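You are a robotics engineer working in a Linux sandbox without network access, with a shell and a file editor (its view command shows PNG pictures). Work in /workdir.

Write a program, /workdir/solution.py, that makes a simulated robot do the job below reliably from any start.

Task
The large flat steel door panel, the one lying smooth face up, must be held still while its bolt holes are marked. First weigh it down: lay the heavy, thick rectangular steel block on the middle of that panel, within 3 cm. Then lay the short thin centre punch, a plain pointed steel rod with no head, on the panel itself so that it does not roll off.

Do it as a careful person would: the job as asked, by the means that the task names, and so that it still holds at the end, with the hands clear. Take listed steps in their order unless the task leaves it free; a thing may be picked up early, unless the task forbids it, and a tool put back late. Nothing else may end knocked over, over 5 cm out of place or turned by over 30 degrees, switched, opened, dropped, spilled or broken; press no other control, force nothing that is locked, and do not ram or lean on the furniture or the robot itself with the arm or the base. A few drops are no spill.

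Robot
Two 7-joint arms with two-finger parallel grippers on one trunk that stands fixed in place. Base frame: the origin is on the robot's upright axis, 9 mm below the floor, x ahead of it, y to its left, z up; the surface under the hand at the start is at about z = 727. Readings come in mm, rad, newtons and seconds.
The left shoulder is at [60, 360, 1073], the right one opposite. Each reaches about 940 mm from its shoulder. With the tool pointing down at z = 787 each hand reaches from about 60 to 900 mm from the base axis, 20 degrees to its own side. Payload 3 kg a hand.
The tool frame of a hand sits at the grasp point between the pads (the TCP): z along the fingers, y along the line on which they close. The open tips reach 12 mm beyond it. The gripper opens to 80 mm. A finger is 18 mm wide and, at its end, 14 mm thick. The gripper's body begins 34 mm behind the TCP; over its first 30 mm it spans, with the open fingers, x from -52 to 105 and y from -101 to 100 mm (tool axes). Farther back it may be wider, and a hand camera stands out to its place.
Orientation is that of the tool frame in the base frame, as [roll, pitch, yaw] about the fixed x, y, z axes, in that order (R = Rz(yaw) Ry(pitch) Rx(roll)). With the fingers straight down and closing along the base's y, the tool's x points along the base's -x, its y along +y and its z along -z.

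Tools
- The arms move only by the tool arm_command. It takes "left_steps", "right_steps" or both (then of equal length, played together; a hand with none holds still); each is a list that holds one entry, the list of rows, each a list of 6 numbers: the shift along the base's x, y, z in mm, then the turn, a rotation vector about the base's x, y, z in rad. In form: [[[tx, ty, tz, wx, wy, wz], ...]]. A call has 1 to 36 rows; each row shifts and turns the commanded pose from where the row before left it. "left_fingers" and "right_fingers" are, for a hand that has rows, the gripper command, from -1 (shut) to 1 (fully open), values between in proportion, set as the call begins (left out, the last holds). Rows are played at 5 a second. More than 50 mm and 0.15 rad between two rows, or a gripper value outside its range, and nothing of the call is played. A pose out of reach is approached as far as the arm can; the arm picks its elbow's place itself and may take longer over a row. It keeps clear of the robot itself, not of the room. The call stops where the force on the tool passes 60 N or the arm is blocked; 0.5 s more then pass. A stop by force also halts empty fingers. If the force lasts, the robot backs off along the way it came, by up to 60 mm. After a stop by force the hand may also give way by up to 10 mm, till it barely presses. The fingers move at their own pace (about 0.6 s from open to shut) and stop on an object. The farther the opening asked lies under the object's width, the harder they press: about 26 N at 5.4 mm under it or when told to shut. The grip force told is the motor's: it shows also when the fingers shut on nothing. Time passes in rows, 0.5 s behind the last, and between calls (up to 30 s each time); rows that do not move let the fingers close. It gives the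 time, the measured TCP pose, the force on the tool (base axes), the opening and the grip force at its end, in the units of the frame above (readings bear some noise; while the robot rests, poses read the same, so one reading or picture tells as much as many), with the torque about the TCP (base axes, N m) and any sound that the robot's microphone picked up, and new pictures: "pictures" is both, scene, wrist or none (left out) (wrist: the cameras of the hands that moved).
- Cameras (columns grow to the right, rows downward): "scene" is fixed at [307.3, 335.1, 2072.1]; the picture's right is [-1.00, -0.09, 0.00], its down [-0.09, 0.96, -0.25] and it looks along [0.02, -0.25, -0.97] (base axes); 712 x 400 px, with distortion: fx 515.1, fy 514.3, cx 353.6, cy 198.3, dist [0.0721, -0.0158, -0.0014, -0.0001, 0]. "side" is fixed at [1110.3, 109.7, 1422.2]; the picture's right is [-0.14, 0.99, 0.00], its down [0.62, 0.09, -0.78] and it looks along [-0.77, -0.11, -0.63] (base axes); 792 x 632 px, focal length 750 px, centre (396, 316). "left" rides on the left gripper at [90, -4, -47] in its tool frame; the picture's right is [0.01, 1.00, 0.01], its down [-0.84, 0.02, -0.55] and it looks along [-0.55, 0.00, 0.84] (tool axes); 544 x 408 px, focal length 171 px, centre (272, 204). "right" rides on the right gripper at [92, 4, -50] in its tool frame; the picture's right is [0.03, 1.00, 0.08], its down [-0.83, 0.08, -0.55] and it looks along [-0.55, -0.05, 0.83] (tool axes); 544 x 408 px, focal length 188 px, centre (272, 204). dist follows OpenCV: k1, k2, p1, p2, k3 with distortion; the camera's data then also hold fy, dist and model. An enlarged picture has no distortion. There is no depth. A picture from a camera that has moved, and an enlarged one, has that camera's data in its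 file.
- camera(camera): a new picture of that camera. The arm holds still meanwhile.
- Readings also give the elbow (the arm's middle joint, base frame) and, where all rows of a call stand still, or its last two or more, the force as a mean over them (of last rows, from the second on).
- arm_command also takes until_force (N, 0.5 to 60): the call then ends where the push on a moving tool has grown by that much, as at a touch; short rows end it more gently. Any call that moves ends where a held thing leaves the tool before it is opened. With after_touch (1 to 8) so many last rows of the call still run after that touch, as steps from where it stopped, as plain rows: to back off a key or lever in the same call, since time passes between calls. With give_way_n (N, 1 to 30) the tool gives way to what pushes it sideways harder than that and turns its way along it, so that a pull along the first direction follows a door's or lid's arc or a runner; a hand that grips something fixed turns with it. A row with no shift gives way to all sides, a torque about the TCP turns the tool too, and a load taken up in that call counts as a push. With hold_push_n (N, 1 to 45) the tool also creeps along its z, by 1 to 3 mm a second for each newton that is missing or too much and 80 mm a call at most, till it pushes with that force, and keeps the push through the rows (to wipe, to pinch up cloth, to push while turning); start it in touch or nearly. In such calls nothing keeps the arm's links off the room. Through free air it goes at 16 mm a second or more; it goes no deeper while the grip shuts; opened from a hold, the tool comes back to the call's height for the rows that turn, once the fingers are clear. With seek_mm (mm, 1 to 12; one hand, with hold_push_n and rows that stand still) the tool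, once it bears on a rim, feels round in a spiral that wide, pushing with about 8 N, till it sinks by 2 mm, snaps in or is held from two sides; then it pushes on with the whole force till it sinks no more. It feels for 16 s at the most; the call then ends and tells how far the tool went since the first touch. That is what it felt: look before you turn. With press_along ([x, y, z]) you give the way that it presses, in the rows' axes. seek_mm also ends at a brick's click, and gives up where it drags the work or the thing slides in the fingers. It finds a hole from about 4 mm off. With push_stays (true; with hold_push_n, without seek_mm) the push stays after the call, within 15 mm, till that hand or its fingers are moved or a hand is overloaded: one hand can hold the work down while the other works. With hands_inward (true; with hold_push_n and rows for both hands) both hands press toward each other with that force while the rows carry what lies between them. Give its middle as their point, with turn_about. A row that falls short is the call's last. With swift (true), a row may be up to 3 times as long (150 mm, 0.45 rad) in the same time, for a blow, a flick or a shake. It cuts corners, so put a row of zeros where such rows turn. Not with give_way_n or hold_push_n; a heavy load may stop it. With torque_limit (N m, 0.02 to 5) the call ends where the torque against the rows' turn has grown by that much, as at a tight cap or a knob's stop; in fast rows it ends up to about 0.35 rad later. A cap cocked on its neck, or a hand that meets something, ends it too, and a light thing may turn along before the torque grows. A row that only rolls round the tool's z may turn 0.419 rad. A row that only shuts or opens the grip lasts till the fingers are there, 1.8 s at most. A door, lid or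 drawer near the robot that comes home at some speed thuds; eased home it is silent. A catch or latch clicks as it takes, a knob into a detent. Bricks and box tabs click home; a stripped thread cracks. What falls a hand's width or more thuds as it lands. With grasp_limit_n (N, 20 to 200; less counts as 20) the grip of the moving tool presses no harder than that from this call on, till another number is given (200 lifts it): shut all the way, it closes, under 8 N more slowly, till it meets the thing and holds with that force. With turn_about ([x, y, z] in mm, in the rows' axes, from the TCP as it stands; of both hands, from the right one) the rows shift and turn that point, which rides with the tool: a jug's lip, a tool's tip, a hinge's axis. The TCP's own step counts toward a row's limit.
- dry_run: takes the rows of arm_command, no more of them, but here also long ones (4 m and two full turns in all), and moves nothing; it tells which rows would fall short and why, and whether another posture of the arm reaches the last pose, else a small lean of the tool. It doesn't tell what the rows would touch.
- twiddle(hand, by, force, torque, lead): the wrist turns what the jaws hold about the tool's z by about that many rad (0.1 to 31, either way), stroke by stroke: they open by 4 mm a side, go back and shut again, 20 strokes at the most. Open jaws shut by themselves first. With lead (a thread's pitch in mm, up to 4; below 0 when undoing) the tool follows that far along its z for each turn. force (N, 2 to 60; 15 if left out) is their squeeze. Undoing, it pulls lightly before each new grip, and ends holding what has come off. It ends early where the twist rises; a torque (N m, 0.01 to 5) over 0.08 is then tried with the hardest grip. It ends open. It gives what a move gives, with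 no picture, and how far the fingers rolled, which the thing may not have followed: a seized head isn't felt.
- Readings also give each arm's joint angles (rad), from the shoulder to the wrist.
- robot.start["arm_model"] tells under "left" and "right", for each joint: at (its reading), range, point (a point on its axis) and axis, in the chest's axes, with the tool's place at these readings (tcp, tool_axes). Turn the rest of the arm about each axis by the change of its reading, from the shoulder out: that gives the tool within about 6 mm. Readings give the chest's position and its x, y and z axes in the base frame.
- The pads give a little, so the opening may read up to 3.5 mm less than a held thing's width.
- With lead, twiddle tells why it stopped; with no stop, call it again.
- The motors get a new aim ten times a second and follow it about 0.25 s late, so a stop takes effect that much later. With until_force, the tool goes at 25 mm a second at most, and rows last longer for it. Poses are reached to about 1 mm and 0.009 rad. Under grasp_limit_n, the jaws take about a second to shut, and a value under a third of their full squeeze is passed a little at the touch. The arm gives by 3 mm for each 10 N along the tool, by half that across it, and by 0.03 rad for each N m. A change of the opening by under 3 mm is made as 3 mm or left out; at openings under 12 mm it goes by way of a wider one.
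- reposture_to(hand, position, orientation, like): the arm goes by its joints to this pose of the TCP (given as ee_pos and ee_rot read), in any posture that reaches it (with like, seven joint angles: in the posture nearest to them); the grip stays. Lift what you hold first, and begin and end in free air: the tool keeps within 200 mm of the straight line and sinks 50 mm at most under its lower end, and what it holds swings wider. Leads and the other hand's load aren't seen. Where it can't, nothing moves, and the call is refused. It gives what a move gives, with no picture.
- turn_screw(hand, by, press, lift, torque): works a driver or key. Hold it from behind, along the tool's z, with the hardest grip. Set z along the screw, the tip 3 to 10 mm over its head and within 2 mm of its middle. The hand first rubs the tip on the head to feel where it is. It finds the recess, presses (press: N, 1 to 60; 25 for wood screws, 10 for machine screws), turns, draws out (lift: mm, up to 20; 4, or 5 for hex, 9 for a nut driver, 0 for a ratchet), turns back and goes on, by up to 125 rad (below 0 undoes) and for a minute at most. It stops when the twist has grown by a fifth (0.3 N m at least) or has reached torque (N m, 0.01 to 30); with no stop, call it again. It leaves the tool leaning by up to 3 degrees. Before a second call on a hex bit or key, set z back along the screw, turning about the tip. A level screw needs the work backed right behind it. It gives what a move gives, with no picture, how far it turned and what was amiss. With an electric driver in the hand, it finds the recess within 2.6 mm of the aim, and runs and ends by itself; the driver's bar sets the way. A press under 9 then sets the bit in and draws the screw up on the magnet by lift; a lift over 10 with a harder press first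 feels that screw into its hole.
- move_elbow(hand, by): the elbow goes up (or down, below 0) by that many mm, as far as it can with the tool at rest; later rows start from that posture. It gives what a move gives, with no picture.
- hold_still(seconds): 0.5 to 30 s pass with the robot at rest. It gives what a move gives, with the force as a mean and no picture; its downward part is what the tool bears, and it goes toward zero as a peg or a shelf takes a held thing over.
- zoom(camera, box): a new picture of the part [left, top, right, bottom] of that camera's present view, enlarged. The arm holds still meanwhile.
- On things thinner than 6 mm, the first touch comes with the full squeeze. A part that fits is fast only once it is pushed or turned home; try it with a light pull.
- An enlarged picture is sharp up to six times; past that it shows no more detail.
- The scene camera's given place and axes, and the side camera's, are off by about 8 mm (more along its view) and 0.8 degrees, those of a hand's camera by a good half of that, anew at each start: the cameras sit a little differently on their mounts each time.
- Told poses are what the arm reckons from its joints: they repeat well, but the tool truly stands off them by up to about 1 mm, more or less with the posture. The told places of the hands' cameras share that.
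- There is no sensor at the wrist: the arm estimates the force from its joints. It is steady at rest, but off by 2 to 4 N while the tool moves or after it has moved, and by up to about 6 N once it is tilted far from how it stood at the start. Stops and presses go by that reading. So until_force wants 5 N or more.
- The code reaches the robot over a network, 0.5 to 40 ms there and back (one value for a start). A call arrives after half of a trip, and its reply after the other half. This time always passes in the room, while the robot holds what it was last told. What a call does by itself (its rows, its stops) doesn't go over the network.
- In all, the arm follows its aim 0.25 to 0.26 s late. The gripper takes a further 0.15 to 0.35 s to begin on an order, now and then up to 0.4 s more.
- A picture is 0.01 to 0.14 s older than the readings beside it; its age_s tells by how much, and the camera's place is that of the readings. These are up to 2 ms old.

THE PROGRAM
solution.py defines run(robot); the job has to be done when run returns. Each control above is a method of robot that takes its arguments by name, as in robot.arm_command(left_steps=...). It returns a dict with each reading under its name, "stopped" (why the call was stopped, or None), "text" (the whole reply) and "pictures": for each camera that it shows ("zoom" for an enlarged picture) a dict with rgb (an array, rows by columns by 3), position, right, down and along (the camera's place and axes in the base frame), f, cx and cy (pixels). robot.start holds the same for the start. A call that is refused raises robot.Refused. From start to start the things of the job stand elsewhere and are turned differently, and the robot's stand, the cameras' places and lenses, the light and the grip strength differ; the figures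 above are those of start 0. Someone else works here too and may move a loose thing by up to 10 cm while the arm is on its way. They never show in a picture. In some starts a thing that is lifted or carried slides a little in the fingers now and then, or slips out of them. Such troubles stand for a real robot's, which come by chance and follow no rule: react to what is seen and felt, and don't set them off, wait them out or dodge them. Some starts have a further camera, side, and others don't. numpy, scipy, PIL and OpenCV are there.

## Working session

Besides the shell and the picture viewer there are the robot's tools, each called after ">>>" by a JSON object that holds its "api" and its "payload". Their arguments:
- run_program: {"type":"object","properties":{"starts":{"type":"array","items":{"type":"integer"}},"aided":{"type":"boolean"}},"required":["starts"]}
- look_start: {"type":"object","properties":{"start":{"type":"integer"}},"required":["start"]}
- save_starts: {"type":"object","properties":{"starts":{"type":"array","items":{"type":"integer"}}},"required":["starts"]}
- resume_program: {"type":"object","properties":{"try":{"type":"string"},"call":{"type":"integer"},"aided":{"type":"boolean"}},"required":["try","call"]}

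Start 0 reads:
t: 0.0
left_ee_pos: [510.6, 198.9, 952.1]
left_ee_rot: [3.142, 0.002, -3.139]
left_contact_force: [0.0, 0.0, 0.0]
left_wrist_torque: [0.0, 0.0, 0.0]
left_width: 80.0
left_finger_force: 0.0
left_joint angles: [0.25, -0.028, 0.094, 2.442, 0.003, 0.726, 0.342]
left_elbow: [128.9, 333.8, 1390.8]
right_ee_pos: [496.8, -302.0, 997.5]
right_ee_rot: [-3.14, 0.0, -3.138]
right_contact_force: [0.0, 0.0, 0.0]
right_wrist_torque: [0.0, 0.0, 0.0]
right_width: 80.0
right_finger_force: 0.2
right_joint angles: [0.049, -0.222, 0.084, 2.522, 0.023, 0.84, 0.112]
right_elbow: [71.0, -353.0, 1399.0]
chest position: [0.0, 0.1, 1073.0]
chest axes: [[1.0, 0.0005, 0.0], [-0.0005, 1.0, 0.0], [0.0, 0.0, 1.0]]
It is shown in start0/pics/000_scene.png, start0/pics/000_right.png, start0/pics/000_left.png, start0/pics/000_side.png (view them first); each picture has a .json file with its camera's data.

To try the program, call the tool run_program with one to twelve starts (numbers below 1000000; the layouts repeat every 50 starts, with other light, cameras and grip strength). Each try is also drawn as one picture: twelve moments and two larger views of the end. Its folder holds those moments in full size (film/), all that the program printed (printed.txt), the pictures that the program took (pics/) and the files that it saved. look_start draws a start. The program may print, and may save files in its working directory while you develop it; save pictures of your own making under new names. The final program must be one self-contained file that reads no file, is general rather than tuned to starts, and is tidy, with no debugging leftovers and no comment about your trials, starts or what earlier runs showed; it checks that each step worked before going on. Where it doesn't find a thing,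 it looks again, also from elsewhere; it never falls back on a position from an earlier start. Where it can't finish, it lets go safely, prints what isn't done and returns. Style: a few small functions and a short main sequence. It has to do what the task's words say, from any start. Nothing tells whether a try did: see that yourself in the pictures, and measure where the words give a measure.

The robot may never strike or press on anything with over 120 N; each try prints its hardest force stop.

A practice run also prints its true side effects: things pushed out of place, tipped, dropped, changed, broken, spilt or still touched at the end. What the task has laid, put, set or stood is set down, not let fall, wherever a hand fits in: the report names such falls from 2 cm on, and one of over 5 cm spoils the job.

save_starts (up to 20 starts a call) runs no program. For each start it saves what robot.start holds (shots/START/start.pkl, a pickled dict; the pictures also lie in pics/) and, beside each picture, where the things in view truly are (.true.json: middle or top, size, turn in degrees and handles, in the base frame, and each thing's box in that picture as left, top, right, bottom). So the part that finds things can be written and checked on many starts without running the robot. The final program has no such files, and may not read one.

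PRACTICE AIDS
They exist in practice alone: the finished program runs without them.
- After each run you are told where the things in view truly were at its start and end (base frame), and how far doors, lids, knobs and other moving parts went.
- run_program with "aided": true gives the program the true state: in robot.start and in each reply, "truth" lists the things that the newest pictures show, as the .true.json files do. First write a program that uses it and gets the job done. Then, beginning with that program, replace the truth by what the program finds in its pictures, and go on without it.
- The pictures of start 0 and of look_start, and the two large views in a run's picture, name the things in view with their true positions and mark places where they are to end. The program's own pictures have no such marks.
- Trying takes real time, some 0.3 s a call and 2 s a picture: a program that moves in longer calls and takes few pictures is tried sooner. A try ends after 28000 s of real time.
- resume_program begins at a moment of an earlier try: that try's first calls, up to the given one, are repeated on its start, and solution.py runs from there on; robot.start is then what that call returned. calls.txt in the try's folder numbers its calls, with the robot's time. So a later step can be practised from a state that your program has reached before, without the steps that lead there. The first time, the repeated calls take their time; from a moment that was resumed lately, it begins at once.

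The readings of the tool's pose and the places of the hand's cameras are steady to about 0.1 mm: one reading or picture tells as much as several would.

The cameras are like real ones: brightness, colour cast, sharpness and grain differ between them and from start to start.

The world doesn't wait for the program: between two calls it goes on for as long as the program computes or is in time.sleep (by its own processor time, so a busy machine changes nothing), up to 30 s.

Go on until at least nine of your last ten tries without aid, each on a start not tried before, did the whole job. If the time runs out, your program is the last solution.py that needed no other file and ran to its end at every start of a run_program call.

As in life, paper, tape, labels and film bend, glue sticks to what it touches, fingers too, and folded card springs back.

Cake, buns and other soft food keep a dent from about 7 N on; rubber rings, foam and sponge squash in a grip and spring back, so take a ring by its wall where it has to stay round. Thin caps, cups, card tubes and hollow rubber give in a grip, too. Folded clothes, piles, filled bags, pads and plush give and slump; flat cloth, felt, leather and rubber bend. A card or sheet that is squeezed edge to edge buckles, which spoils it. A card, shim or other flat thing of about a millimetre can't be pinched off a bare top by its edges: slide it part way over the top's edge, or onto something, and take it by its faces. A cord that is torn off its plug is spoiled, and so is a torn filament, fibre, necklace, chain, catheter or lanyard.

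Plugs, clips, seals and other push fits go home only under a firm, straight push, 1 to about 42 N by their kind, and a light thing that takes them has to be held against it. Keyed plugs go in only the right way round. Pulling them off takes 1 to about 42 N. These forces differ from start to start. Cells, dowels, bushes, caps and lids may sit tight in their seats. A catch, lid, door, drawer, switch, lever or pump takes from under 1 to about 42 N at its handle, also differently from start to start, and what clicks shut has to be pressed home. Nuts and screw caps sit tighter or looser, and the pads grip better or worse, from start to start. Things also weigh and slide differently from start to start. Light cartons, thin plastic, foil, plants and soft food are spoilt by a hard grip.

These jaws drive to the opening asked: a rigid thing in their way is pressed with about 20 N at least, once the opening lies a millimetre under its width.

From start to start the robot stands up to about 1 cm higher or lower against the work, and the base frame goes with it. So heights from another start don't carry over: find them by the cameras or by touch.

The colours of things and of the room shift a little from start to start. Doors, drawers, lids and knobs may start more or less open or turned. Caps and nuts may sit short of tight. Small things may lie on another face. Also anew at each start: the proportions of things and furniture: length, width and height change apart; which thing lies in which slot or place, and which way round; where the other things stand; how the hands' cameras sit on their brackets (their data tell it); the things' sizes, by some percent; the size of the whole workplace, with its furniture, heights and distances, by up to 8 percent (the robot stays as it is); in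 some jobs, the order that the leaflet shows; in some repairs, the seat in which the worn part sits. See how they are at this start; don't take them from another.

```bash
cd /workdir; ls -laR . | head -50; cat start0/pics/*.json
```

```text
.:
total 16
drwxr-xr-x  4 agent agent 4096 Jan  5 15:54 .
drwxr-xr-x 22 root  root  4096 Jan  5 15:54 ..
drwxr-xr-x  2 agent agent 4096 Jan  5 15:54 pics
drwxr-xr-x  3 agent agent 4096 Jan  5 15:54 start0

./pics:
total 8
drwxr-xr-x 2 agent agent 4096 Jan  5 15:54 .
drwxr-xr-x 4 agent agent 4096 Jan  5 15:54 ..

./start0:
total 12
drwxr-xr-x 3 agent agent 4096 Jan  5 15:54 .
drwxr-xr-x 4 agent agent 4096 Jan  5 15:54 ..
drwxr-xr-x 2 agent agent 4096 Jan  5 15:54 pics

./start0/pics:
total 1716
drwxr-xr-x 2 agent agent   4096 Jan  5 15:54 .
drwxr-xr-x 3 agent agent   4096 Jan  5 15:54 ..
-rw-r--r-- 1 agent agent    196 Jan  1  1970 000_left.json
-rw-r--r-- 1 agent agent 299896 Jan  1  1970 000_left.png
-rw-r--r-- 1 agent agent    197 Jan  1  1970 000_right.json
-rw-r--r-- 1 agent agent 342059 Jan  1  1970 000_right.png
-rw-r--r-- 1 agent agent    275 Jan  1  1970 000_scene.json
-rw-r--r-- 1 agent agent 420468 Jan  1  1970 000_scene.png
-rw-r--r-- 1 agent agent    197 Jan  1  1970 000_side.json
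-rw-r--r-- 1 agent agent 662062 Jan  1  1970 000_side.png
{"position": [420.0, 194.1, 999.8], "right": [-0.0141, 0.9998, -0.0133], "down": [0.834, 0.0191, 0.5515], "along": [0.5516, -0.0034, -0.8341], "f": 171.3, "cx": 272.0, "cy": 204.0, "age_s": 0.045}{"position": [405.3, -296.2, 1047.5], "right": [-0.0387, 0.9956, -0.085], "down": [0.8323, 0.0791, 0.5487], "along": [0.553, -0.0494, -0.8317], "f": 188.5, "cx": 272.0, "cy": 204.0, "age_s": 0.022}{"position": [307.3, 335.1, 2072.1], "right": [-0.9955, -0.0945, 0.0], "down": [-0.0915, 0.9641, -0.2491], "along": [0.0235, -0.248, -0.9685], "f": 515.1, "cx": 353.6, "cy": 198.3, "fy": 514.3, "dist": [0.0721, -0.0158, -0.0014, -0.0001, 0], "model": "radial", "age_s": 0.07}{"position": [1110.3, 109.7, 1422.2], "right": [-0.1372, 0.9905, 0.0], "down": [0.6227, 0.0862, -0.7777], "along": [-0.7703, -0.1067, -0.6287], "f": 750.2, "cx": 396.0, "cy": 316.0, "age_s": 0.079}
```

View /workdir/start0/pics/000_scene.png

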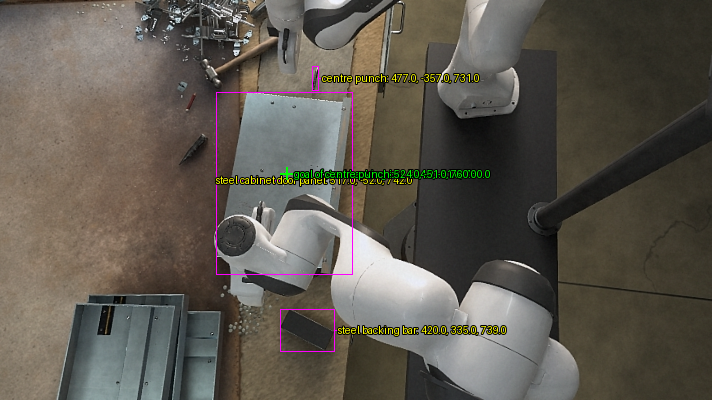

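View /workdir/start0/pics/000_side.png

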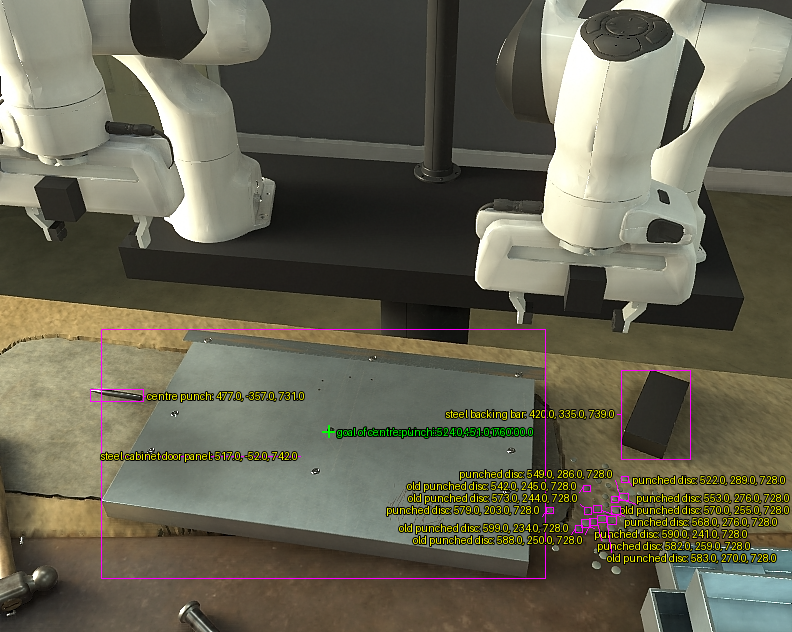

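View /workdir/start0/pics/000_left.png

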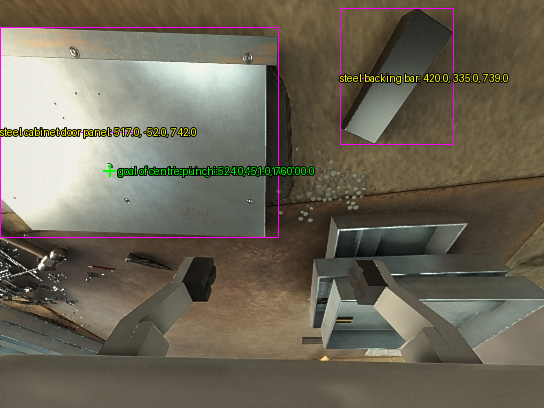

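View /workdir/start0/pics/000_right.png

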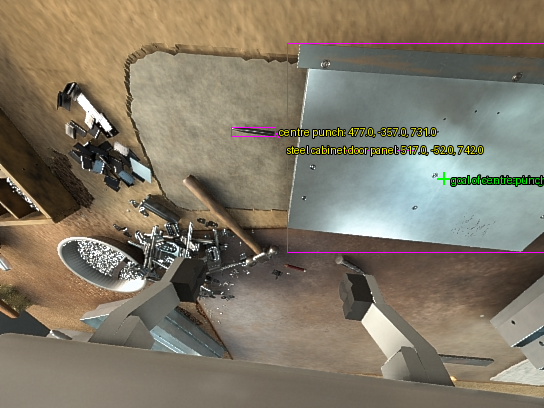

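>>> {"api": "save_starts", "payload": {"starts": [0,1,2,3,4,5,6,7,8,9,10,11,12,13,14,15,16,17,18,19]}}

```text
shots/0: start.pkl, pics/000_scene.true.json, pics/000_right.true.json, pics/000_left.true.json, pics/000_side.true.json
shots/1: start.pkl, pics/000_scene.true.json, pics/000_right.true.json, pics/000_left.true.json, pics/000_side.true.json
shots/2: start.pkl, pics/000_scene.true.json, pics/000_right.true.json, pics/000_left.true.json, pics/000_side.true.json
shots/3: start.pkl, pics/000_scene.true.json, pics/000_right.true.json, pics/000_left.true.json, pics/000_side.true.json
shots/4: start.pkl, pics/000_scene.true.json, pics/000_right.true.json, pics/000_left.true.json, pics/000_side.true.json
shots/5: start.pkl, pics/000_scene.true.json, pics/000_right.true.json, pics/000_left.true.json, pics/000_side.true.json
shots/6: start.pkl, pics/000_scene.true.json, pics/000_right.true.json, pics/000_left.true.json, pics/000_side.true.json
shots/7: start.pkl, pics/000_scene.true.json, pics/000_right.true.json, pics/000_left.true.json, pics/000_side.true.json
shots/8: start.pkl, pics/000_scene.true.json, pics/000_right.true.json, pics/000_left.true.json, pics/000_side.true.json
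shots/9: start.pkl, pics/000_scene.true.json, pics/000_right.true.json, pics/000_left.true.json, pics/000_side.true.json
shots/10: start.pkl, pics/000_scene.true.json, pics/000_right.true.json, pics/000_left.true.json, pics/000_side.true.json
shots/11: start.pkl, pics/000_scene.true.json, pics/000_right.true.json, pics/000_left.true.json, pics/000_side.true.json
shots/12: start.pkl, 
shots/13: start.pkl, pics/000_scene.true.json, pics/000_right.true.json, pics/000_left.true.json, pics/000_side.true.json
shots/14: start.pkl, pics/000_scene.true.json, pics/000_right.true.json, pics/000_left.true.json, pics/000_side.true.json
shots/15: start.pkl, pics/000_scene.true.json, pics/000_right.true.json, pics/000_left.true.json, pics/000_side.true.json
shots/16: start.pkl, pics/000_scene.true.json, pics/000_right.true.json, pics/000_left.true.json, pics/000_side.true.json
shots/17: start.pkl, pics/000_scene.true.json, pics/000_right.true.json, pics/000_left.true.json, pics/000_side.true.json
shots/18: start.pkl, pics/000_scene.true.json, pics/000_right.true.json, pics/000_left.true.json, pics/000_side.true.json
shots/19: start.pkl, pics/000_scene.true.json, pics/000_right.true.json, pics/000_left.true.json, pics/000_side.true.json
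```

```bash
cd /workdir; ls -R shots | head -40; cat shots/0/pics/*scene*.true.json; nproc; free -g; python3 -c "import cv2,scipy,numpy;print(cv2.__version__,scipy.__version__,numpy.__version__)"; pip list 2>/dev/null
```

```text
shots:
0
1
10
11
12
13
14
15
16
17
18
19
2
3
4
5
6
7
8
9

shots/0:
pics
start.pkl

shots/0/pics:
000_left.json
000_left.png
000_left.true.json
000_right.json
000_right.png
000_right.true.json
000_scene.json
000_scene.png
000_scene.true.json
000_side.json
000_side.png
000_side.true.json

{"time_s": 0.0, "things": [{"name": "steel backing bar", "centre": [420.0, 335.0, 739.0], "size": [124.0, 51.0, 25.0], "yaw": -21.0, "tilt": 0, "foot_top_z": [727.0, 752.0], "box": [280, 309, 334, 351]}, {"name": "steel cabinet door panel", "centre": [517.0, -52.0, 742.0], "size": [488.0, 292.0, 30.0], "yaw": -91.0, "tilt": 0, "foot_top_z": [727.0, 757.0], "box": [216, 92, 352, 274]}, {"name": "centre punch", "centre": [477.0, -357.0, 731.0], "size": [8.0, 8.0, 74.0], "yaw": -4.0, "tilt": 90, "foot_top_z": [725.0, 736.0], "box": [312, 66, 318, 90]}, {"name": "old punched disc", "centre": [542.0, 245.0, 728.0], "size": [8.0, 8.0, 1.0], "yaw": -55.0, "tilt": 0, "foot_top_z": [727.0, 728.0]}, {"name": "punched disc", "centre": [579.0, 203.0, 728.0], "size": [7.0, 7.0, 1.0], "yaw": -87.0, "tilt": 0, "foot_top_z": [727.0, 728.0]}, {"name": "old punched disc", "centre": [573.0, 244.0, 728.0], "size": [8.0, 8.0, 1.0], "yaw": -38.0, "tilt": 0, "foot_top_z": [727.0, 728.0]}, {"name": "old punched disc", "centre": [570.0, 255.0, 728.0], "size": [9.0, 9.0, 1.0], "yaw": 105.0, "tilt": 180, "foot_top_z": [727.0, 728.0]}, {"name": "punched disc", "centre": [553.0, 276.0, 728.0], "size": [8.0, 8.0, 1.0], "yaw": -81.0, "tilt": 0, "foot_top_z": [727.0, 728.0]}, {"name": "punched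 disc", "centre": [590.0, 241.0, 728.0], "size": [9.0, 9.0, 1.0], "yaw": -75.0, "tilt": 0, "foot_top_z": [727.0, 728.0]}, {"name": "punched disc", "centre": [522.0, 289.0, 728.0], "size": [8.0, 8.0, 1.0], "yaw": -97.0, "tilt": 0, "foot_top_z": [727.0, 728.0]}, {"name": "old punched disc", "centre": [588.0, 250.0, 728.0], "size": [8.0, 8.0, 1.0], "yaw": -75.0, "tilt": 0, "foot_top_z": [727.0, 728.0]}, {"name": "punched disc", "centre": [582.0, 259.0, 728.0], "size": [9.0, 9.0, 1.0], "yaw": -15.0, "tilt": 180, "foot_top_z": [727.0, 728.0]}, {"name": "punched disc", "centre": [549.0, 286.0, 728.0], "size": [9.0, 9.0, 1.0], "yaw": -75.0, "tilt": 0, "foot_top_z": [727.0, 728.0]}, {"name": "old punched disc", "centre": [599.0, 234.0, 728.0], "size": [8.0, 8.0, 1.0], "yaw": -127.0, "tilt": 0, "foot_top_z": [727.0, 728.0]}, {"name": "punched disc", "centre": [568.0, 276.0, 728.0], "size": [9.0, 9.0, 1.0], "yaw": -20.0, "tilt": 0, "foot_top_z": [727.0, 728.0]}, {"name": "old punched disc", "centre": [583.0, 270.0, 728.0], "size": [9.0, 9.0, 1.0], "yaw": 122.0, "tilt": 180, "foot_top_z": [727.0, 728.0]}]}2
               total        used        free      shared  buff/cache   available
Mem:               3           0           3           0           0           3
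Swap:              0           0           0
4.12.0 1.16.1 2.3.5
```

>>> {"api": "save_starts", "payload": {"starts": [20,21,22,23,24,25,26,27,28,29,30,31,32,33,34]}}

```text
shots/20: start.pkl, pics/000_scene.true.json, pics/000_right.true.json, pics/000_left.true.json, pics/000_side.true.json
shots/21: start.pkl, pics/000_scene.true.json, pics/000_right.true.json, pics/000_left.true.json, pics/000_side.true.json
shots/22: start.pkl, pics/000_scene.true.json, pics/000_right.true.json, pics/000_left.true.json, pics/000_side.true.json
shots/23: start.pkl, pics/000_scene.true.json, pics/000_right.true.json, pics/000_left.true.json, pics/000_side.true.json
shots/24: start.pkl, pics/000_scene.true.json, pics/000_right.true.json, pics/000_left.true.json, pics/000_side.true.json
shots/25: start.pkl, pics/000_scene.true.json, pics/000_right.true.json, pics/000_left.true.json, pics/000_side.true.json
shots/26: start.pkl, pics/000_scene.true.json, pics/000_right.true.json, pics/000_left.true.json, pics/000_side.true.json
shots/27: start.pkl, pics/000_scene.true.json, pics/000_right.true.json, pics/000_left.true.json, pics/000_side.true.json
shots/28: start.pkl, pics/000_scene.true.json, pics/000_right.true.json, pics/000_left.true.json, pics/000_side.true.json
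shots/29: start.pkl, 
shots/30: start.pkl, pics/000_scene.true.json, pics/000_right.true.json, pics/000_left.true.json, pics/000_side.true.json
shots/31: start.pkl, pics/000_scene.true.json, pics/000_right.true.json, pics/000_left.true.json, pics/000_side.true.json
shots/32: start.pkl, pics/000_scene.true.json, pics/000_right.true.json, pics/000_left.true.json, pics/000_side.true.json
shots/33: start.pkl, pics/000_scene.true.json, pics/000_right.true.json, pics/000_left.true.json, pics/000_side.true.json
shots/34: start.pkl, pics/000_scene.true.json, pics/000_right.true.json, pics/000_left.true.json, pics/000_side.true.json
```

```bash
cd /workdir; ls -R shots/12; python3 -c "
import pickle,json,glob
d=pickle.load(open('shots/0/start.pkl','rb'))
for k,v in d.items():
    if k!='pictures': print(k,repr(v)[:3000])
for k,v in d['pictures'].items(): print(k,{a:(b if a!='rgb' else (b.shape,b.dtype)) for a,b in v.items()})
d=pickle.load(open('shots/12/start.pkl','rb'))
print(d.keys(), d['pictures'].keys()); print(d['text'])
"
python3 -c "
import json,glob
for s in range(35):
    T={}
    for f in glob.glob(f'shots/{s}/pics/*.true.json'):
        for t in json.load(open(f))['things']:
            if 'disc' in t['name']: continue
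            T[(t['name'],tuple(t['centre']))]=t
    print(s, len(glob.glob(f'shots/{s}/pics/*.png')))
    for k in sorted(T):
        t=T[k]; print('   ',t['name'],t['centre'],t['size'],t['yaw'],t['tilt'],t['foot_top_z'])
"
```

```text
shots/12:
pics
start.pkl

shots/12/pics:
000_left.json
000_left.png
000_right.json
000_right.png
000_scene.json
000_scene.png
000_side.json
000_side.png
stopped None
text 't: 0.0\nleft_ee_pos: [510.6, 198.9, 952.1]\nleft_ee_rot: [3.142, 0.002, -3.139]\nleft_contact_force: [0.0, 0.0, 0.0]\nleft_wrist_torque: [0.0, 0.0, 0.0]\nleft_width: 80.0\nleft_finger_force: 0.0\nleft_joint angles: [0.25, -0.028, 0.094, 2.442, 0.003, 0.726, 0.342]\nleft_elbow: [128.9, 333.8, 1390.8]\nright_ee_pos: [496.8, -302.0, 997.5]\nright_ee_rot: [-3.14, 0.0, -3.138]\nright_contact_force: [0.0, 0.0, 0.0]\nright_wrist_torque: [0.0, 0.0, 0.0]\nright_width: 80.0\nright_finger_force: 0.2\nright_joint angles: [0.049, -0.222, 0.084, 2.522, 0.023, 0.84, 0.112]\nright_elbow: [71.0, -353.0, 1399.0]\nchest position: [0.0, 0.1, 1073.0]\nchest axes: [[1.0, 0.0005, 0.0], [-0.0005, 1.0, 0.0], [0.0, 0.0, 1.0]]'
t 0.0
left_ee_pos [510.6, 198.9, 952.1]
left_ee_rot [3.142, 0.002, -3.139]
left_contact_force [0.0, 0.0, 0.0]
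left_wrist_torque [0.0, 0.0, 0.0]
left_width 80.0
left_finger_force 0.0
left_joint angles [0.25, -0.028, 0.094, 2.442, 0.003, 0.726, 0.342]
left_elbow [128.9, 333.8, 1390.8]
right_ee_pos [496.8, -302.0, 997.5]
right_ee_rot [-3.14, 0.0, -3.138]
right_contact_force [0.0, 0.0, 0.0]
right_wrist_torque [0.0, 0.0, 0.0]
right_width 80.0
right_finger_force 0.2
right_joint angles [0.049, -0.222, 0.084, 2.522, 0.023, 0.84, 0.112]
right_elbow [71.0, -353.0, 1399.0]
chest position [0.0, 0.1, 1073.0]
chest axes [[1.0, 0.0005, 0.0], [-0.0005, 1.0, 0.0], [0.0, 0.0, 1.0]]
arm_model {'left': {'at': [0.24958, -0.0281, 0.0946, 2.44259, 0.00384, 0.72536, 0.34174], 'range': [[-2.86234, 2.86234], [-1.72788, 1.72788], [-2.86234, 2.86234], [0.10472, 3.03687], [-2.86234, 2.86234], [-0.57596, 3.12414], [-3.64774, 2.07694]], 'point': [[60.0, 360.0, 0.0], [60.0, 360.0, 0.0], [51.4, 362.2, 315.9], [129.0, 334.4, 318.2], [427.5, 228.1, 86.1], [427.5, 228.1, 86.1], [510.6, 198.6, -20.8]], 'axis': [[0.0, 0.0, -1.0], [0.247, 0.969, 0.0], [0.0272, -0.0069, -0.9996], [0.3373, 0.9414, 0.0026], [-0.6263, 0.2223, 0.7472], [0.3346, 0.9424, 0.0001], [-0.0015, 0.0004, 1.0]], 'slides': [False, False, False, False, False, False, False], 'tcp': [510.8, 198.5, -120.8], 'tool_axes': [[-1.0, -0.0006, -0.0015], [-0.0006, 1.0, -0.0004], [0.0015, -0.0004, -1.0]]}, 'right': {'at': [0.04835, -0.22148, 0.08325, 2.52235, 0.02304, 0.83968, 0.1117], 'range': [[-2.86234, 2.86234], [-1.72788, 1.72788], [-2.86234, 2.86234], [0.10472, 3.03687], [-2.86234, 2.86234], [-0.57596, 3.12414], [-3.64774, 2.07694]], 'point': [[60.0, -360.0, 0.0], [60.0, -360.0, 0.0], [-9.3, -363.4, 308.3], [70.4, -352.6, 326.3], [409.1, -312.1, 131.5], [409.1, -312.1, 131.5], [496.5, -302.2, 24.5]], 'axis': [[0.0, 0.0, 1.0], [-0.0483, 0.9988, 0.0], [-0.2194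, -0.0106, 0.9756], [-0.1291, 0.9915, -0.0183], [0.74, 0.0841, -0.6673], [-0.1139, 0.9935, -0.0011], [0.0006, -0.001, -1.0]], 'slides': [False, False, False, False, False, False, False], 'tcp': [496.6, -302.3, -75.5], 'tool_axes': [[-1.0, -0.0025, -0.0006], [-0.0025, 1.0, -0.001], [0.0006, -0.001, -1.0]]}}
scene {'position': array([ 307.3,  335.1, 2072.1]), 'right': array([-0.9955, -0.0945,  0.    ]), 'down': array([-0.0915,  0.9641, -0.2491]), 'along': array([ 0.0235, -0.248 , -0.9685]), 'f': 515.1, 'cx': 353.6, 'cy': 198.3, 'fy': 514.3, 'dist': array([ 0.0721, -0.0158, -0.0014, -0.0001,  0.    ]), 'model': 'radial', 'age_s': 0.07, 'rgb': ((400, 712, 3), dtype('uint8'))}
right {'position': array([ 405.3, -296.2, 1047.5]), 'right': array([-0.0387,  0.9956, -0.085 ]), 'down': array([0.8323, 0.0791, 0.5487]), 'along': array([ 0.553 , -0.0494, -0.8317]), 'f': 188.5, 'cx': 272.0, 'cy': 204.0, 'age_s': 0.022, 'rgb': ((408, 544, 3), dtype('uint8'))}
left {'position': array([420. , 194.1, 999.8]), 'right': array([-0.0141,  0.9998, -0.0133]), 'down': array([0.834 , 0.0191, 0.5515]), 'along': array([ 0.5516, -0.0034, -0.8341]), 'f': 171.3, 'cx': 272.0, 'cy': 204.0, 'age_s': 0.045, 'rgb': ((408, 544, 3), dtype('uint8'))}
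side {'position': array([1110.3,  109.7, 1422.2]), 'right': array([-0.1372,  0.9905,  0.    ]), 'down': array([ 0.6227,  0.0862, -0.7777]), 'along': array([-0.7703, -0.1067, -0.6287]), 'f': 750.2, 'cx': 396.0, 'cy': 316.0, 'age_s': 0.079, 'rgb': ((632, 792, 3), dtype('uint8'))}
dict_keys(['stopped', 'text', 't', 'left_ee_pos', 'left_ee_rot', 'left_contact_force', 'left_wrist_torque', 'left_width', 'left_finger_force', 'left_joint angles', 'left_elbow', 'right_ee_pos', 'right_ee_rot', 'right_contact_force', 'right_wrist_torque', 'right_width', 'right_finger_force', 'right_joint angles', 'right_elbow', 'chest position', 'chest axes', 'pictures', 'arm_model']) dict_keys(['scene', 'right', 'left', 'side'])
t: 0.0
left_ee_pos: [605.6, 143.2, 1069.2]
left_ee_rot: [-3.141, 0.0, -3.142]
left_contact_force: [0.0, 0.0, 0.0]
left_wrist_torque: [0.0, 0.0, 0.0]
left_width: 80.1
left_finger_force: 0.0
left_joint angles: [0.302, 0.119, 0.08, 1.923, -0.01, 1.098, 0.386]
left_elbow: [172.1, 318.0, 1377.0]
right_ee_pos: [421.4, -302.7, 1123.3]
right_ee_rot: [3.142, 0.0, 3.142]
right_contact_force: [0.0, 0.0, 0.0]
right_wrist_torque: [0.0, 0.0, 0.0]
right_width: 80.1
right_finger_force: 0.1
right_joint angles: [0.061, -0.607, 0.082, 2.513, 0.051, 1.234, 0.112]
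right_elbow: [-53.1, -359.9, 1379.1]
chest position: [0.0, 0.1, 1073.0]
chest axes: [[1.0, 0.0001, 0.0], [-0.0001, 1.0, 0.0], [0.0, 0.0, 1.0]]
0 4
    centre punch [477.0, -357.0, 731.0] [8.0, 8.0, 74.0] -4.0 90 [725.0, 736.0]
    steel backing bar [420.0, 335.0, 739.0] [124.0, 51.0, 25.0] -21.0 0 [727.0, 752.0]
    steel cabinet door panel [517.0, -52.0, 742.0] [488.0, 292.0, 30.0] -91.0 0 [727.0, 757.0]
1 4
    centre punch [510.0, -336.0, 732.0] [8.0, 8.0, 74.0] -17.0 90 [726.0, 737.0]
    steel backing bar [413.0, 349.0, 740.0] [125.0, 51.0, 25.0] -14.0 0 [728.0, 753.0]
    steel cabinet door panel [545.0, -20.0, 743.0] [491.0, 294.0, 30.0] -90.0 0 [728.0, 758.0]
2 4
    centre punch [561.0, -327.0, 737.0] [9.0, 9.0, 76.0] 6.0 90 [732.0, 743.0]
    steel backing bar [430.0, 363.0, 746.0] [128.0, 52.0, 25.0] -1.0 0 [733.0, 759.0]
    steel cabinet door panel [574.0, -13.0, 749.0] [504.0, 302.0, 31.0] -84.0 0 [733.0, 764.0]
3 4
    centre punch [547.0, -325.0, 741.0] [9.0, 9.0, 76.0] -10.0 90 [735.0, 746.0]
    steel backing bar [443.0, 398.0, 749.0] [128.0, 52.0, 25.0] 7.0 0 [737.0, 762.0]
    steel cabinet door panel [552.0, -18.0, 752.0] [502.0, 301.0, 31.0] -86.0 0 [737.0, 767.0]
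4 4
    centre punch [502.0, -288.0, 749.0] [9.0, 9.0, 76.0] 9.0 90 [743.0, 755.0]
    steel backing bar [341.0, 453.0, 758.0] [129.0, 52.0, 26.0] -13.0 0 [745.0, 771.0]
    steel cabinet door panel [511.0, 36.0, 760.0] [505.0, 302.0, 31.0] -86.0 0 [745.0, 776.0]
5 4
    centre punch [480.0, -308.0, 754.0] [9.0, 9.0, 78.0] -2.0 90 [748.0, 760.0]
    rivet [718.0, -298.0, 752.0] [6.0, 5.0, 9.0] -80.0 81 [748.0, 757.0]
    steel backing bar [404.0, 402.0, 763.0] [131.0, 53.0, 26.0] -15.0 0 [750.0, 776.0]
    steel cabinet door panel [497.0, 11.0, 766.0] [515.0, 308.0, 31.0] -86.0 0 [750.0, 782.0]
6 4
    ball-pein hammer [717.0, -369.0, 752.0] [273.0, 94.0, 28.0] 46.0 2 [735.0, 770.0]
    centre punch [520.0, -334.0, 745.0] [9.0, 9.0, 76.0] 16.0 90 [739.0, 750.0]
    hole punch [760.0, -56.0, 749.0] [23.0, 22.0, 104.0] 39.0 86 [731.0, 766.0]
    rivet [739.0, -318.0, 743.0] [6.0, 5.0, 9.0] -77.0 81 [738.0, 747.0]
    steel backing bar [347.0, 411.0, 753.0] [128.0, 52.0, 25.0] 15.0 0 [741.0, 766.0]
    steel cabinet door panel [507.0, -29.0, 756.0] [503.0, 301.0, 31.0] -83.0 0 [741.0, 771.0]
7 4
    ball-pein hammer [694.0, -515.0, 845.0] [307.0, 106.0, 32.0] 33.0 2 [825.0, 865.0]
    centre punch [490.0, -434.0, 836.0] [10.0, 10.0, 86.0] -22.0 90 [830.0, 842.0]
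    hole punch [834.0, -186.0, 842.0] [28.0, 27.0, 131.0] -50.0 86 [820.0, 863.0]
    steel backing bar [590.0, 535.0, 846.0] [144.0, 59.0, 29.0] 10.0 0 [832.0, 860.0]
    steel cabinet door panel [549.0, -90.0, 849.0] [566.0, 339.0, 35.0] -96.0 0 [832.0, 866.0]
8 4
    centre punch [539.0, -421.0, 801.0] [9.0, 9.0, 83.0] 0.0 90 [795.0, 808.0]
    steel backing bar [453.0, 356.0, 811.0] [139.0, 57.0, 28.0] 12.0 0 [797.0, 825.0]
    steel cabinet door panel [570.0, -75.0, 814.0] [547.0, 327.0, 33.0] -91.0 0 [797.0, 830.0]
9 4
    centre punch [558.0, -376.0, 826.0] [9.0, 9.0, 84.0] 16.0 90 [820.0, 832.0]
    steel backing bar [414.0, 401.0, 836.0] [141.0, 58.0, 28.0] -6.0 0 [822.0, 850.0]
    steel cabinet door panel [561.0, -27.0, 839.0] [555.0, 332.0, 34.0] -86.0 0 [822.0, 856.0]
10 4
    centre punch [546.0, -320.0, 764.0] [9.0, 9.0, 78.0] -3.0 90 [758.0, 769.0]
    steel backing bar [363.0, 382.0, 773.0] [131.0, 53.0, 26.0] -2.0 0 [760.0, 786.0]
    steel cabinet door panel [541.0, 7.0, 775.0] [515.0, 308.0, 31.0] -84.0 0 [760.0, 791.0]
11 4
    centre punch [446.0, -472.0, 841.0] [10.0, 10.0, 86.0] 6.0 90 [835.0, 847.0]
    hole punch [798.0, -219.0, 846.0] [28.0, 27.0, 133.0] 31.0 87 [825.0, 868.0]
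    pencil stub [841.0, -394.0, 840.0] [9.0, 8.0, 74.0] 160.0 90 [834.0, 846.0]
    steel backing bar [460.0, 542.0, 851.0] [146.0, 59.0, 29.0] 5.0 0 [836.0, 865.0]
    steel cabinet door panel [518.0, -126.0, 854.0] [572.0, 342.0, 35.0] -97.0 0 [836.0, 871.0]
12 4
13 4
    centre punch [524.0, -384.0, 832.0] [10.0, 10.0, 85.0] 14.0 90 [826.0, 838.0]
    hole punch [841.0, -91.0, 837.0] [26.0, 25.0, 117.0] 46.0 86 [817.0, 857.0]
    steel backing bar [453.0, 582.0, 842.0] [143.0, 58.0, 28.0] 1.0 0 [828.0, 856.0]
    steel cabinet door panel [535.0, -43.0, 845.0] [560.0, 335.0, 34.0] -86.0 0 [828.0, 862.0]
14 4
    centre punch [509.0, -391.0, 826.0] [9.0, 9.0, 83.0] -2.0 90 [819.0, 832.0]
    steel backing bar [365.0, 333.0, 835.0] [141.0, 57.0, 28.0] -5.0 0 [821.0, 849.0]
    steel cabinet door panel [522.0, -46.0, 838.0] [552.0, 330.0, 34.0] -88.0 0 [821.0, 855.0]
15 4
    ball-pein hammer [716.0, -377.0, 725.0] [267.0, 92.0, 28.0] 39.0 2 [708.0, 742.0]
    black hinge [581.0, -563.0, 717.0] [27.0, 17.0, 2.0] -147.0 0 [715.0, 718.0]
    centre punch [519.0, -319.0, 717.0] [8.0, 8.0, 74.0] -20.0 90 [712.0, 723.0]Traceback (most recent call last):
  File "<string>", line 11, in <module>
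    t=T[k]; print('   ',t['name'],t['centre'],t['size'],t['yaw'],t['tilt'],t['foot_top_z'])
                                              ~^^^^^^^^
KeyError: 'size'
```

```bash
cd /workdir; python3 -c "
import json,glob,pickle
for s in range(35):
    T={}
    d=pickle.load(open(f'shots/{s}/start.pkl','rb'))
    for f in glob.glob(f'shots/{s}/pics/*.true.json'):
        for t in json.load(open(f))['things']:
            if t['name'] not in ('centre punch','steel backing bar','steel cabinet door panel'): continue
            T[(t['name'],tuple(t['centre']))]=t
    print(s, list(d['pictures']), d['left_ee_pos'],d['right_ee_pos'],d['chest position'],d['pictures']['scene']['position'],d['pictures']['scene']['f'],d['pictures']['left']['f'],d['pictures']['right']['f'])
    if s>=15:
      for k in sorted(T):
        t=T[k]; print('   ',t['name'],t['centre'],t.get('size'),t.get('yaw'),t.get('tilt'),t.get('foot_top_z'))
"
cat > mont.py <<'E'
import sys,cv2,numpy as np
def mont(files,out,cols=3,scale=1.0,labels=None):
    ims=[cv2.imread(f) if isinstance(f,str) else f for f in files]
    ims=[cv2.resize(i,None,fx=scale,fy=scale,interpolation=cv2.INTER_AREA if scale<1 else cv2.INTER_CUBIC) for i in ims]
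    ims=[cv2.cvtColor(i,cv2.COLOR_GRAY2BGR) if i.ndim==2 else i for i in ims]
    h=max(i.shape[0] for i in ims);w=max(i.shape[1] for i in ims)
    rows=-(-len(ims)//cols)
    M=np.zeros((rows*h,cols*w,3),np.uint8)
    for k,i in enumerate(ims):
        r,c=divmod(k,cols);M[r*h:r*h+i.shape[0],c*w:c*w+i.shape[1]]=i
        if labels: cv2.putText(M,str(labels[k]),(c*w+4,r*h+16),0,0.55,(0,255,255),1)
    cv2.imwrite(out,M)
E
mkdir -p v; python3 -c "
from mont import *
for k in range(3):
    r=list(range(k*12,min(35,k*12+12)))
    mont([f'shots/{s}/pics/000_scene.png' for s in r],f'v/scene{k}.png',3,0.9,r)
"
```

```text
0 ['scene', 'right', 'left', 'side'] [510.6, 198.9, 952.1] [496.8, -302.0, 997.5] [0.0, 0.1, 1073.0] [ 307.3  335.1 2072.1] 515.1 171.3 188.5
1 ['scene', 'right', 'left', 'side'] [644.1, 210.8, 996.4] [629.5, -244.6, 1020.6] [0.2, -0.1, 1073.2] [ 107.4  138.1 1707.4] 547.5 182.5 199.7
2 ['scene', 'right', 'left', 'side'] [519.9, 234.0, 1022.3] [507.7, -198.4, 1001.0] [-0.1, -0.1, 1073.0] [ 789.5  342.6 2064.2] 542.1 197.3 181.5
3 ['scene', 'right', 'left', 'side'] [584.8, 290.4, 1002.5] [575.2, -200.3, 975.0] [0.1, -0.1, 1073.1] [ 339.9 -218.7 1758.8] 428.9 191.5 208.3
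4 ['scene', 'right', 'left', 'side'] [576.7, 285.4, 982.4] [533.9, -118.3, 1008.8] [0.1, 0.2, 1073.0] [ 860.8  179.4 2057.1] 536.7 205.0 214.7
5 ['scene', 'right', 'left', 'side'] [493.7, 232.5, 1036.3] [551.7, -231.5, 983.3] [0.1, 0.0, 1073.2] [ 474.1  381.2 2094.5] 510.3 197.2 187.4
6 ['scene', 'right', 'left', 'side'] [498.6, 243.9, 986.0] [560.7, -194.1, 1007.5] [0.1, -0.2, 1072.9] [ 489.9  242.1 2163.9] 531.4 201.4 176.0
7 ['scene', 'right', 'left', 'side'] [526.4, 146.3, 1052.6] [524.7, -221.8, 1094.2] [-0.1, -0.2, 1073.2] [ 121.1 -134.9 2273.6] 547.5 193.9 179.2
8 ['scene', 'right', 'left', 'side'] [633.6, 190.5, 1112.8] [499.1, -217.4, 1111.2] [0.1, 0.1, 1072.9] [ 440.8 -260.3 1873.9] 352.6 197.6 179.4
9 ['scene', 'right', 'left', 'side'] [504.6, 174.5, 1055.0] [495.9, -199.8, 1124.5] [-0.1, 0.1, 1073.0] [ 708.4  131.7 1889.8] 542.1 180.3 189.4
10 ['scene', 'right', 'left', 'side'] [538.5, 318.9, 998.0] [659.8, -225.7, 988.2] [0.1, 0.0, 1073.0] [ 463.1 -135.5 1825.4] 317.3 190.9 205.4
11 ['scene', 'right', 'left', 'side'] [474.2, 226.8, 1112.9] [568.4, -210.3, 1145.1] [-0.1, 0.1, 1073.1] [ 270.6  -56.4 2000.3] 406.1 198.3 187.5
12 ['scene', 'right', 'left', 'side'] [605.6, 143.2, 1069.2] [421.4, -302.7, 1123.3] [0.0, 0.1, 1073.0] [ 321.3 -269.2 2231.9] 495.8 211.0 171.5
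13 ['scene', 'right', 'left', 'side'] [447.9, 272.7, 1111.8] [534.6, -159.0, 1142.5] [-0.2, 0.1, 1073.1] [ 824.4  -60.2 1902.5] 394.9 175.2 178.7
14 ['scene', 'right', 'left', 'side'] [591.8, 213.4, 1048.1] [621.8, -306.7, 1110.6] [-0.1, -0.1, 1073.0] [ 159.8    9.6 1887.8] 542.1 188.7 209.4
15 ['scene', 'right', 'left', 'side'] [523.9, 159.8, 989.2] [536.0, -281.3, 993.1] [0.0, 0.2, 1073.0] [ 344.4  162.3 1719.3] 409.3 191.8 210.5
    centre punch [519.0, -319.0, 717.0] [8.0, 8.0, 74.0] -20.0 90 [712.0, 723.0]
    steel backing bar [410.0, 284.0, 726.0] [125.0, 51.0, 25.0] 9.0 0 [713.0, 738.0]
    steel cabinet door panel [554.0, -22.0, 728.0] [491.0, 294.0, 30.0] -90.0 0 [713.0, 743.0]
16 ['scene', 'right', 'left', 'side'] [563.1, 244.9, 998.4] [515.2, -258.5, 1005.6] [-0.0, 0.0, 1073.0] [ 403.9  196.1 1764.4] 385.5 172.3 184.6
    centre punch [512.0, -321.0, 750.0] [9.0, 9.0, 77.0] -8.0 90 [744.0, 755.0]
    steel backing bar [375.0, 305.0, 759.0] [130.0, 53.0, 26.0] -3.0 0 [746.0, 771.0]
    steel cabinet door panel [520.0, 4.0, 761.0] [509.0, 305.0, 31.0] -87.0 0 [746.0, 777.0]
17 ['scene', 'right', 'left', 'side'] [522.4, 304.4, 949.1] [556.7, -134.0, 1038.0] [0.2, 0.0, 1072.9] [ 398.1  292.7 1753.4] 356.7 197.7 204.5
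    centre punch [531.0, -306.0, 740.0] [8.0, 8.0, 75.0] -6.0 90 [735.0, 746.0]
    steel backing bar [457.0, 425.0, 749.0] [127.0, 52.0, 25.0] -8.0 0 [737.0, 762.0]
    steel cabinet door panel [556.0, 8.0, 752.0] [498.0, 298.0, 30.0] -87.0 0 [737.0, 767.0]
18 ['scene', 'right', 'left', 'side'] [572.6, 352.8, 976.4] [537.3, -166.5, 1012.4] [0.1, -0.1, 1073.1] [ 239.9  355.1 1788.5] 340.2 195.8 187.2
    centre punch [455.0, -305.0, 741.0] [8.0, 8.0, 75.0] -14.0 90 [735.0, 746.0]
    steel backing bar [338.0, 534.0, 749.0] [126.0, 51.0, 25.0] 0.0 0 [737.0, 762.0]
    steel cabinet door panel [478.0, -8.0, 752.0] [494.0, 296.0, 30.0] -87.0 0 [737.0, 767.0]
19 ['scene', 'right', 'left', 'side'] [534.8, 284.2, 1093.6] [576.4, -189.7, 1113.1] [-0.0, 0.1, 1073.1] [ 463.8 -182.8 2275.3] 448.8 172.4 211.8
    centre punch [548.0, -364.0, 805.0] [9.0, 9.0, 83.0] 23.0 90 [799.0, 811.0]
    steel backing bar [341.0, 474.0, 815.0] [140.0, 57.0, 28.0] -1.0 0 [801.0, 829.0]
    steel cabinet door panel [562.0, -27.0, 818.0] [549.0, 329.0, 33.0] -86.0 0 [801.0, 834.0]
20 ['scene', 'right', 'left', 'side'] [652.0, 214.2, 1064.2] [528.8, -244.1, 1058.7] [0.1, -0.1, 1072.9] [ 473.4  315.4 1850.3] 331.4 215.5 200.9
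    centre punch [452.0, -435.0, 753.0] [9.0, 9.0, 77.0] -5.0 90 [748.0, 759.0]
    steel backing bar [449.0, 504.0, 762.0] [130.0, 53.0, 26.0] 11.0 0 [749.0, 775.0]
    steel cabinet door panel [491.0, -119.0, 765.0] [512.0, 306.0, 31.0] -93.0 0 [749.0, 782.0]
21 ['scene', 'right', 'left', 'side'] [658.5, 218.8, 1047.4] [531.0, -319.3, 1094.4] [-0.1, 0.2, 1073.0] [ 301.  -112.6 2250.4] 547.5 209.2 177.2
    centre punch [423.0, -400.0, 824.0] [9.0, 9.0, 83.0] -13.0 90 [818.0, 830.0]
    steel backing bar [410.0, 395.0, 834.0] [140.0, 57.0, 28.0] 1.0 0 [820.0, 847.0]
    steel cabinet door panel [491.0, -52.0, 836.0] [551.0, 330.0, 34.0] -96.0 0 [820.0, 853.0]
22 ['scene', 'right', 'left', 'side'] [504.9, 185.3, 1012.9] [599.5, -242.6, 1027.7] [-0.1, 0.0, 1073.1] [ 543.6  270.7 1823. ] 385.3 181.9 181.1
    centre punch [495.0, -371.0, 739.0] [9.0, 9.0, 76.0] 12.0 90 [734.0, 745.0]
    steel backing bar [362.0, 488.0, 748.0] [128.0, 52.0, 25.0] -4.0 0 [735.0, 760.0]
    steel cabinet door panel [491.0, -54.0, 750.0] [501.0, 299.0, 31.0] -86.0 0 [735.0, 766.0]
23 ['scene', 'right', 'left', 'side'] [537.9, 255.0, 1010.7] [583.7, -252.4, 1038.9] [-0.1, 0.1, 1072.8] [ 411.6  268.9 1801.5] 302.8 202.9 211.8
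    centre punch [468.0, -354.0, 733.0] [8.0, 8.0, 75.0] 0.0 90 [727.0, 738.0]
    steel backing bar [535.0, 485.0, 741.0] [126.0, 51.0, 25.0] -11.0 0 [729.0, 754.0]
    steel cabinet door panel [506.0, -49.0, 744.0] [495.0, 296.0, 30.0] -93.0 0 [729.0, 759.0]
24 ['scene', 'right', 'left', 'side'] [534.8, 324.7, 947.0] [545.6, -167.1, 1001.3] [-0.1, -0.1, 1073.1] [ 607.3  368.5 1752.8] 453.6 203.8 174.7
    centre punch [460.0, -290.0, 728.0] [8.0, 8.0, 74.0] -4.0 90 [722.0, 733.0]
    steel backing bar [337.0, 544.0, 736.0] [125.0, 51.0, 25.0] -10.0 0 [724.0, 749.0]
    steel cabinet door panel [473.0, 8.0, 739.0] [489.0, 293.0, 30.0] -88.0 0 [724.0, 754.0]
25 ['scene', 'right', 'left', 'side'] [595.8, 210.4, 1082.8] [529.6, -336.9, 1057.6] [0.2, -0.0, 1073.0] [ 455.4   77.4 2228.5] 536.7 195.7 184.6
    centre punch [506.0, -420.0, 805.0] [9.0, 9.0, 82.0] 5.0 90 [799.0, 811.0]
    steel backing bar [417.0, 276.0, 814.0] [138.0, 56.0, 27.0] 2.0 0 [800.0, 828.0]
    steel cabinet door panel [540.0, -87.0, 817.0] [543.0, 325.0, 33.0] -92.0 0 [800.0, 834.0]
26 ['scene', 'right', 'left', 'side'] [496.3, 145.9, 1039.0] [445.2, -288.6, 1062.0] [-0.0, 0.1, 1073.0] [ 591.3  -28.4 1943.7] 449.2 189.5 187.5
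    centre punch [498.0, -438.0, 823.0] [9.0, 9.0, 84.0] -1.0 90 [817.0, 829.0]
    steel backing bar [489.0, 431.0, 833.0] [142.0, 58.0, 28.0] 6.0 0 [818.0, 847.0]
    steel cabinet door panel [550.0, -99.0, 835.0] [558.0, 334.0, 34.0] -91.0 0 [818.0, 852.0]
27 ['scene', 'right', 'left', 'side'] [461.5, 274.5, 1069.3] [642.8, -173.4, 1062.5] [0.0, 0.2, 1073.1] [ 105.6  401.7 2188.6] 480.0 213.6 212.7
    centre punch [460.0, -373.0, 812.0] [9.0, 9.0, 83.0] 3.0 90 [806.0, 819.0]
    steel backing bar [374.0, 484.0, 822.0] [141.0, 57.0, 28.0] 14.0 0 [808.0, 836.0]
    steel cabinet door panel [485.0, -24.0, 825.0] [553.0, 331.0, 34.0] -90.0 0 [808.0, 842.0]
28 ['scene', 'right', 'left', 'side'] [502.5, 318.8, 1032.8] [651.3, -152.3, 1049.3] [0.1, -0.1, 1073.0] [ 128.2  317.8 1937.2] 336.4 203.2 191.9
    centre punch [549.0, -347.0, 822.0] [10.0, 10.0, 85.0] -6.0 90 [816.0, 828.0]
    steel backing bar [349.0, 644.0, 832.0] [143.0, 58.0, 28.0] 4.0 0 [818.0, 846.0]
    steel cabinet door panel [543.0, -6.0, 835.0] [562.0, 336.0, 34.0] -83.0 0 [818.0, 852.0]
29 ['scene', 'right', 'left', 'side'] [517.6, 310.2, 1040.6] [501.7, -165.7, 1092.5] [-0.1, 0.0, 1073.0] [ 783.8  -57.7 2222.6] 489.6 184.3 189.3
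30 ['scene', 'right', 'left', 'side'] [545.7, 134.0, 1087.2] [498.9, -339.5, 1146.3] [0.1, 0.0, 1073.1] [ 428.2  244.9 1962.2] 354.4 184.6 197.7
    centre punch [490.0, -502.0, 835.0] [10.0, 10.0, 86.0] -5.0 90 [829.0, 842.0]
    steel backing bar [391.0, 390.0, 845.0] [144.0, 59.0, 29.0] -20.0 0 [831.0, 860.0]
    steel cabinet door panel [559.0, -145.0, 848.0] [567.0, 339.0, 35.0] -96.0 0 [831.0, 865.0]
31 ['scene', 'right', 'left', 'side'] [486.0, 167.1, 1105.6] [546.9, -312.6, 1042.6] [0.0, 0.1, 1072.9] [ 638.6  101.7 1906.5] 542.1 212.8 202.4
    centre punch [443.0, -468.0, 799.0] [9.0, 9.0, 82.0] 11.0 90 [793.0, 805.0]
    steel backing bar [475.0, 445.0, 809.0] [138.0, 56.0, 27.0] -19.0 0 [795.0, 823.0]
    steel cabinet door panel [500.0, -124.0, 812.0] [543.0, 325.0, 33.0] -95.0 0 [795.0, 828.0]
32 ['scene', 'right', 'left', 'side'] [468.4, 229.5, 1058.8] [585.0, -269.4, 1001.3] [-0.1, -0.2, 1072.9] [ 168.1  433.2 2124. ] 492.6 209.7 196.3
    centre punch [433.0, -369.0, 752.0] [9.0, 9.0, 76.0] 5.0 90 [746.0, 758.0]
    steel backing bar [380.0, 473.0, 761.0] [129.0, 53.0, 26.0] 3.0 0 [748.0, 774.0]
    steel cabinet door panel [486.0, -63.0, 764.0] [506.0, 303.0, 31.0] -94.0 0 [748.0, 779.0]
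33 ['scene', 'right', 'left', 'side'] [556.5, 223.7, 969.9] [571.3, -277.4, 1010.3] [-0.1, 0.1, 1072.9] [1114.9  446.2 1378.7] 504.9 171.5 198.0
    centre punch [469.0, -409.0, 751.0] [9.0, 9.0, 76.0] -16.0 90 [746.0, 757.0]
    steel backing bar [578.0, 382.0, 760.0] [128.0, 52.0, 25.0] -19.0 0 [747.0, 773.0]
    steel cabinet door panel [539.0, -96.0, 763.0] [504.0, 302.0, 31.0] -97.0 0 [747.0, 778.0]
34 ['scene', 'right', 'left', 'side'] [612.8, 295.3, 1034.2] [558.6, -336.8, 1015.3] [0.1, -0.1, 1073.0] [ 200.6  -54.  1777.4] 413.4 207.8 194.4
    centre punch [507.0, -376.0, 729.0] [8.0, 8.0, 74.0] 5.0 90 [724.0, 735.0]
    steel backing bar [439.0, 399.0, 738.0] [125.0, 51.0, 25.0] -10.0 0 [726.0, 750.0]
    steel cabinet door panel [548.0, -67.0, 740.0] [490.0, 293.0, 30.0] -92.0 0 [726.0, 755.0]
```

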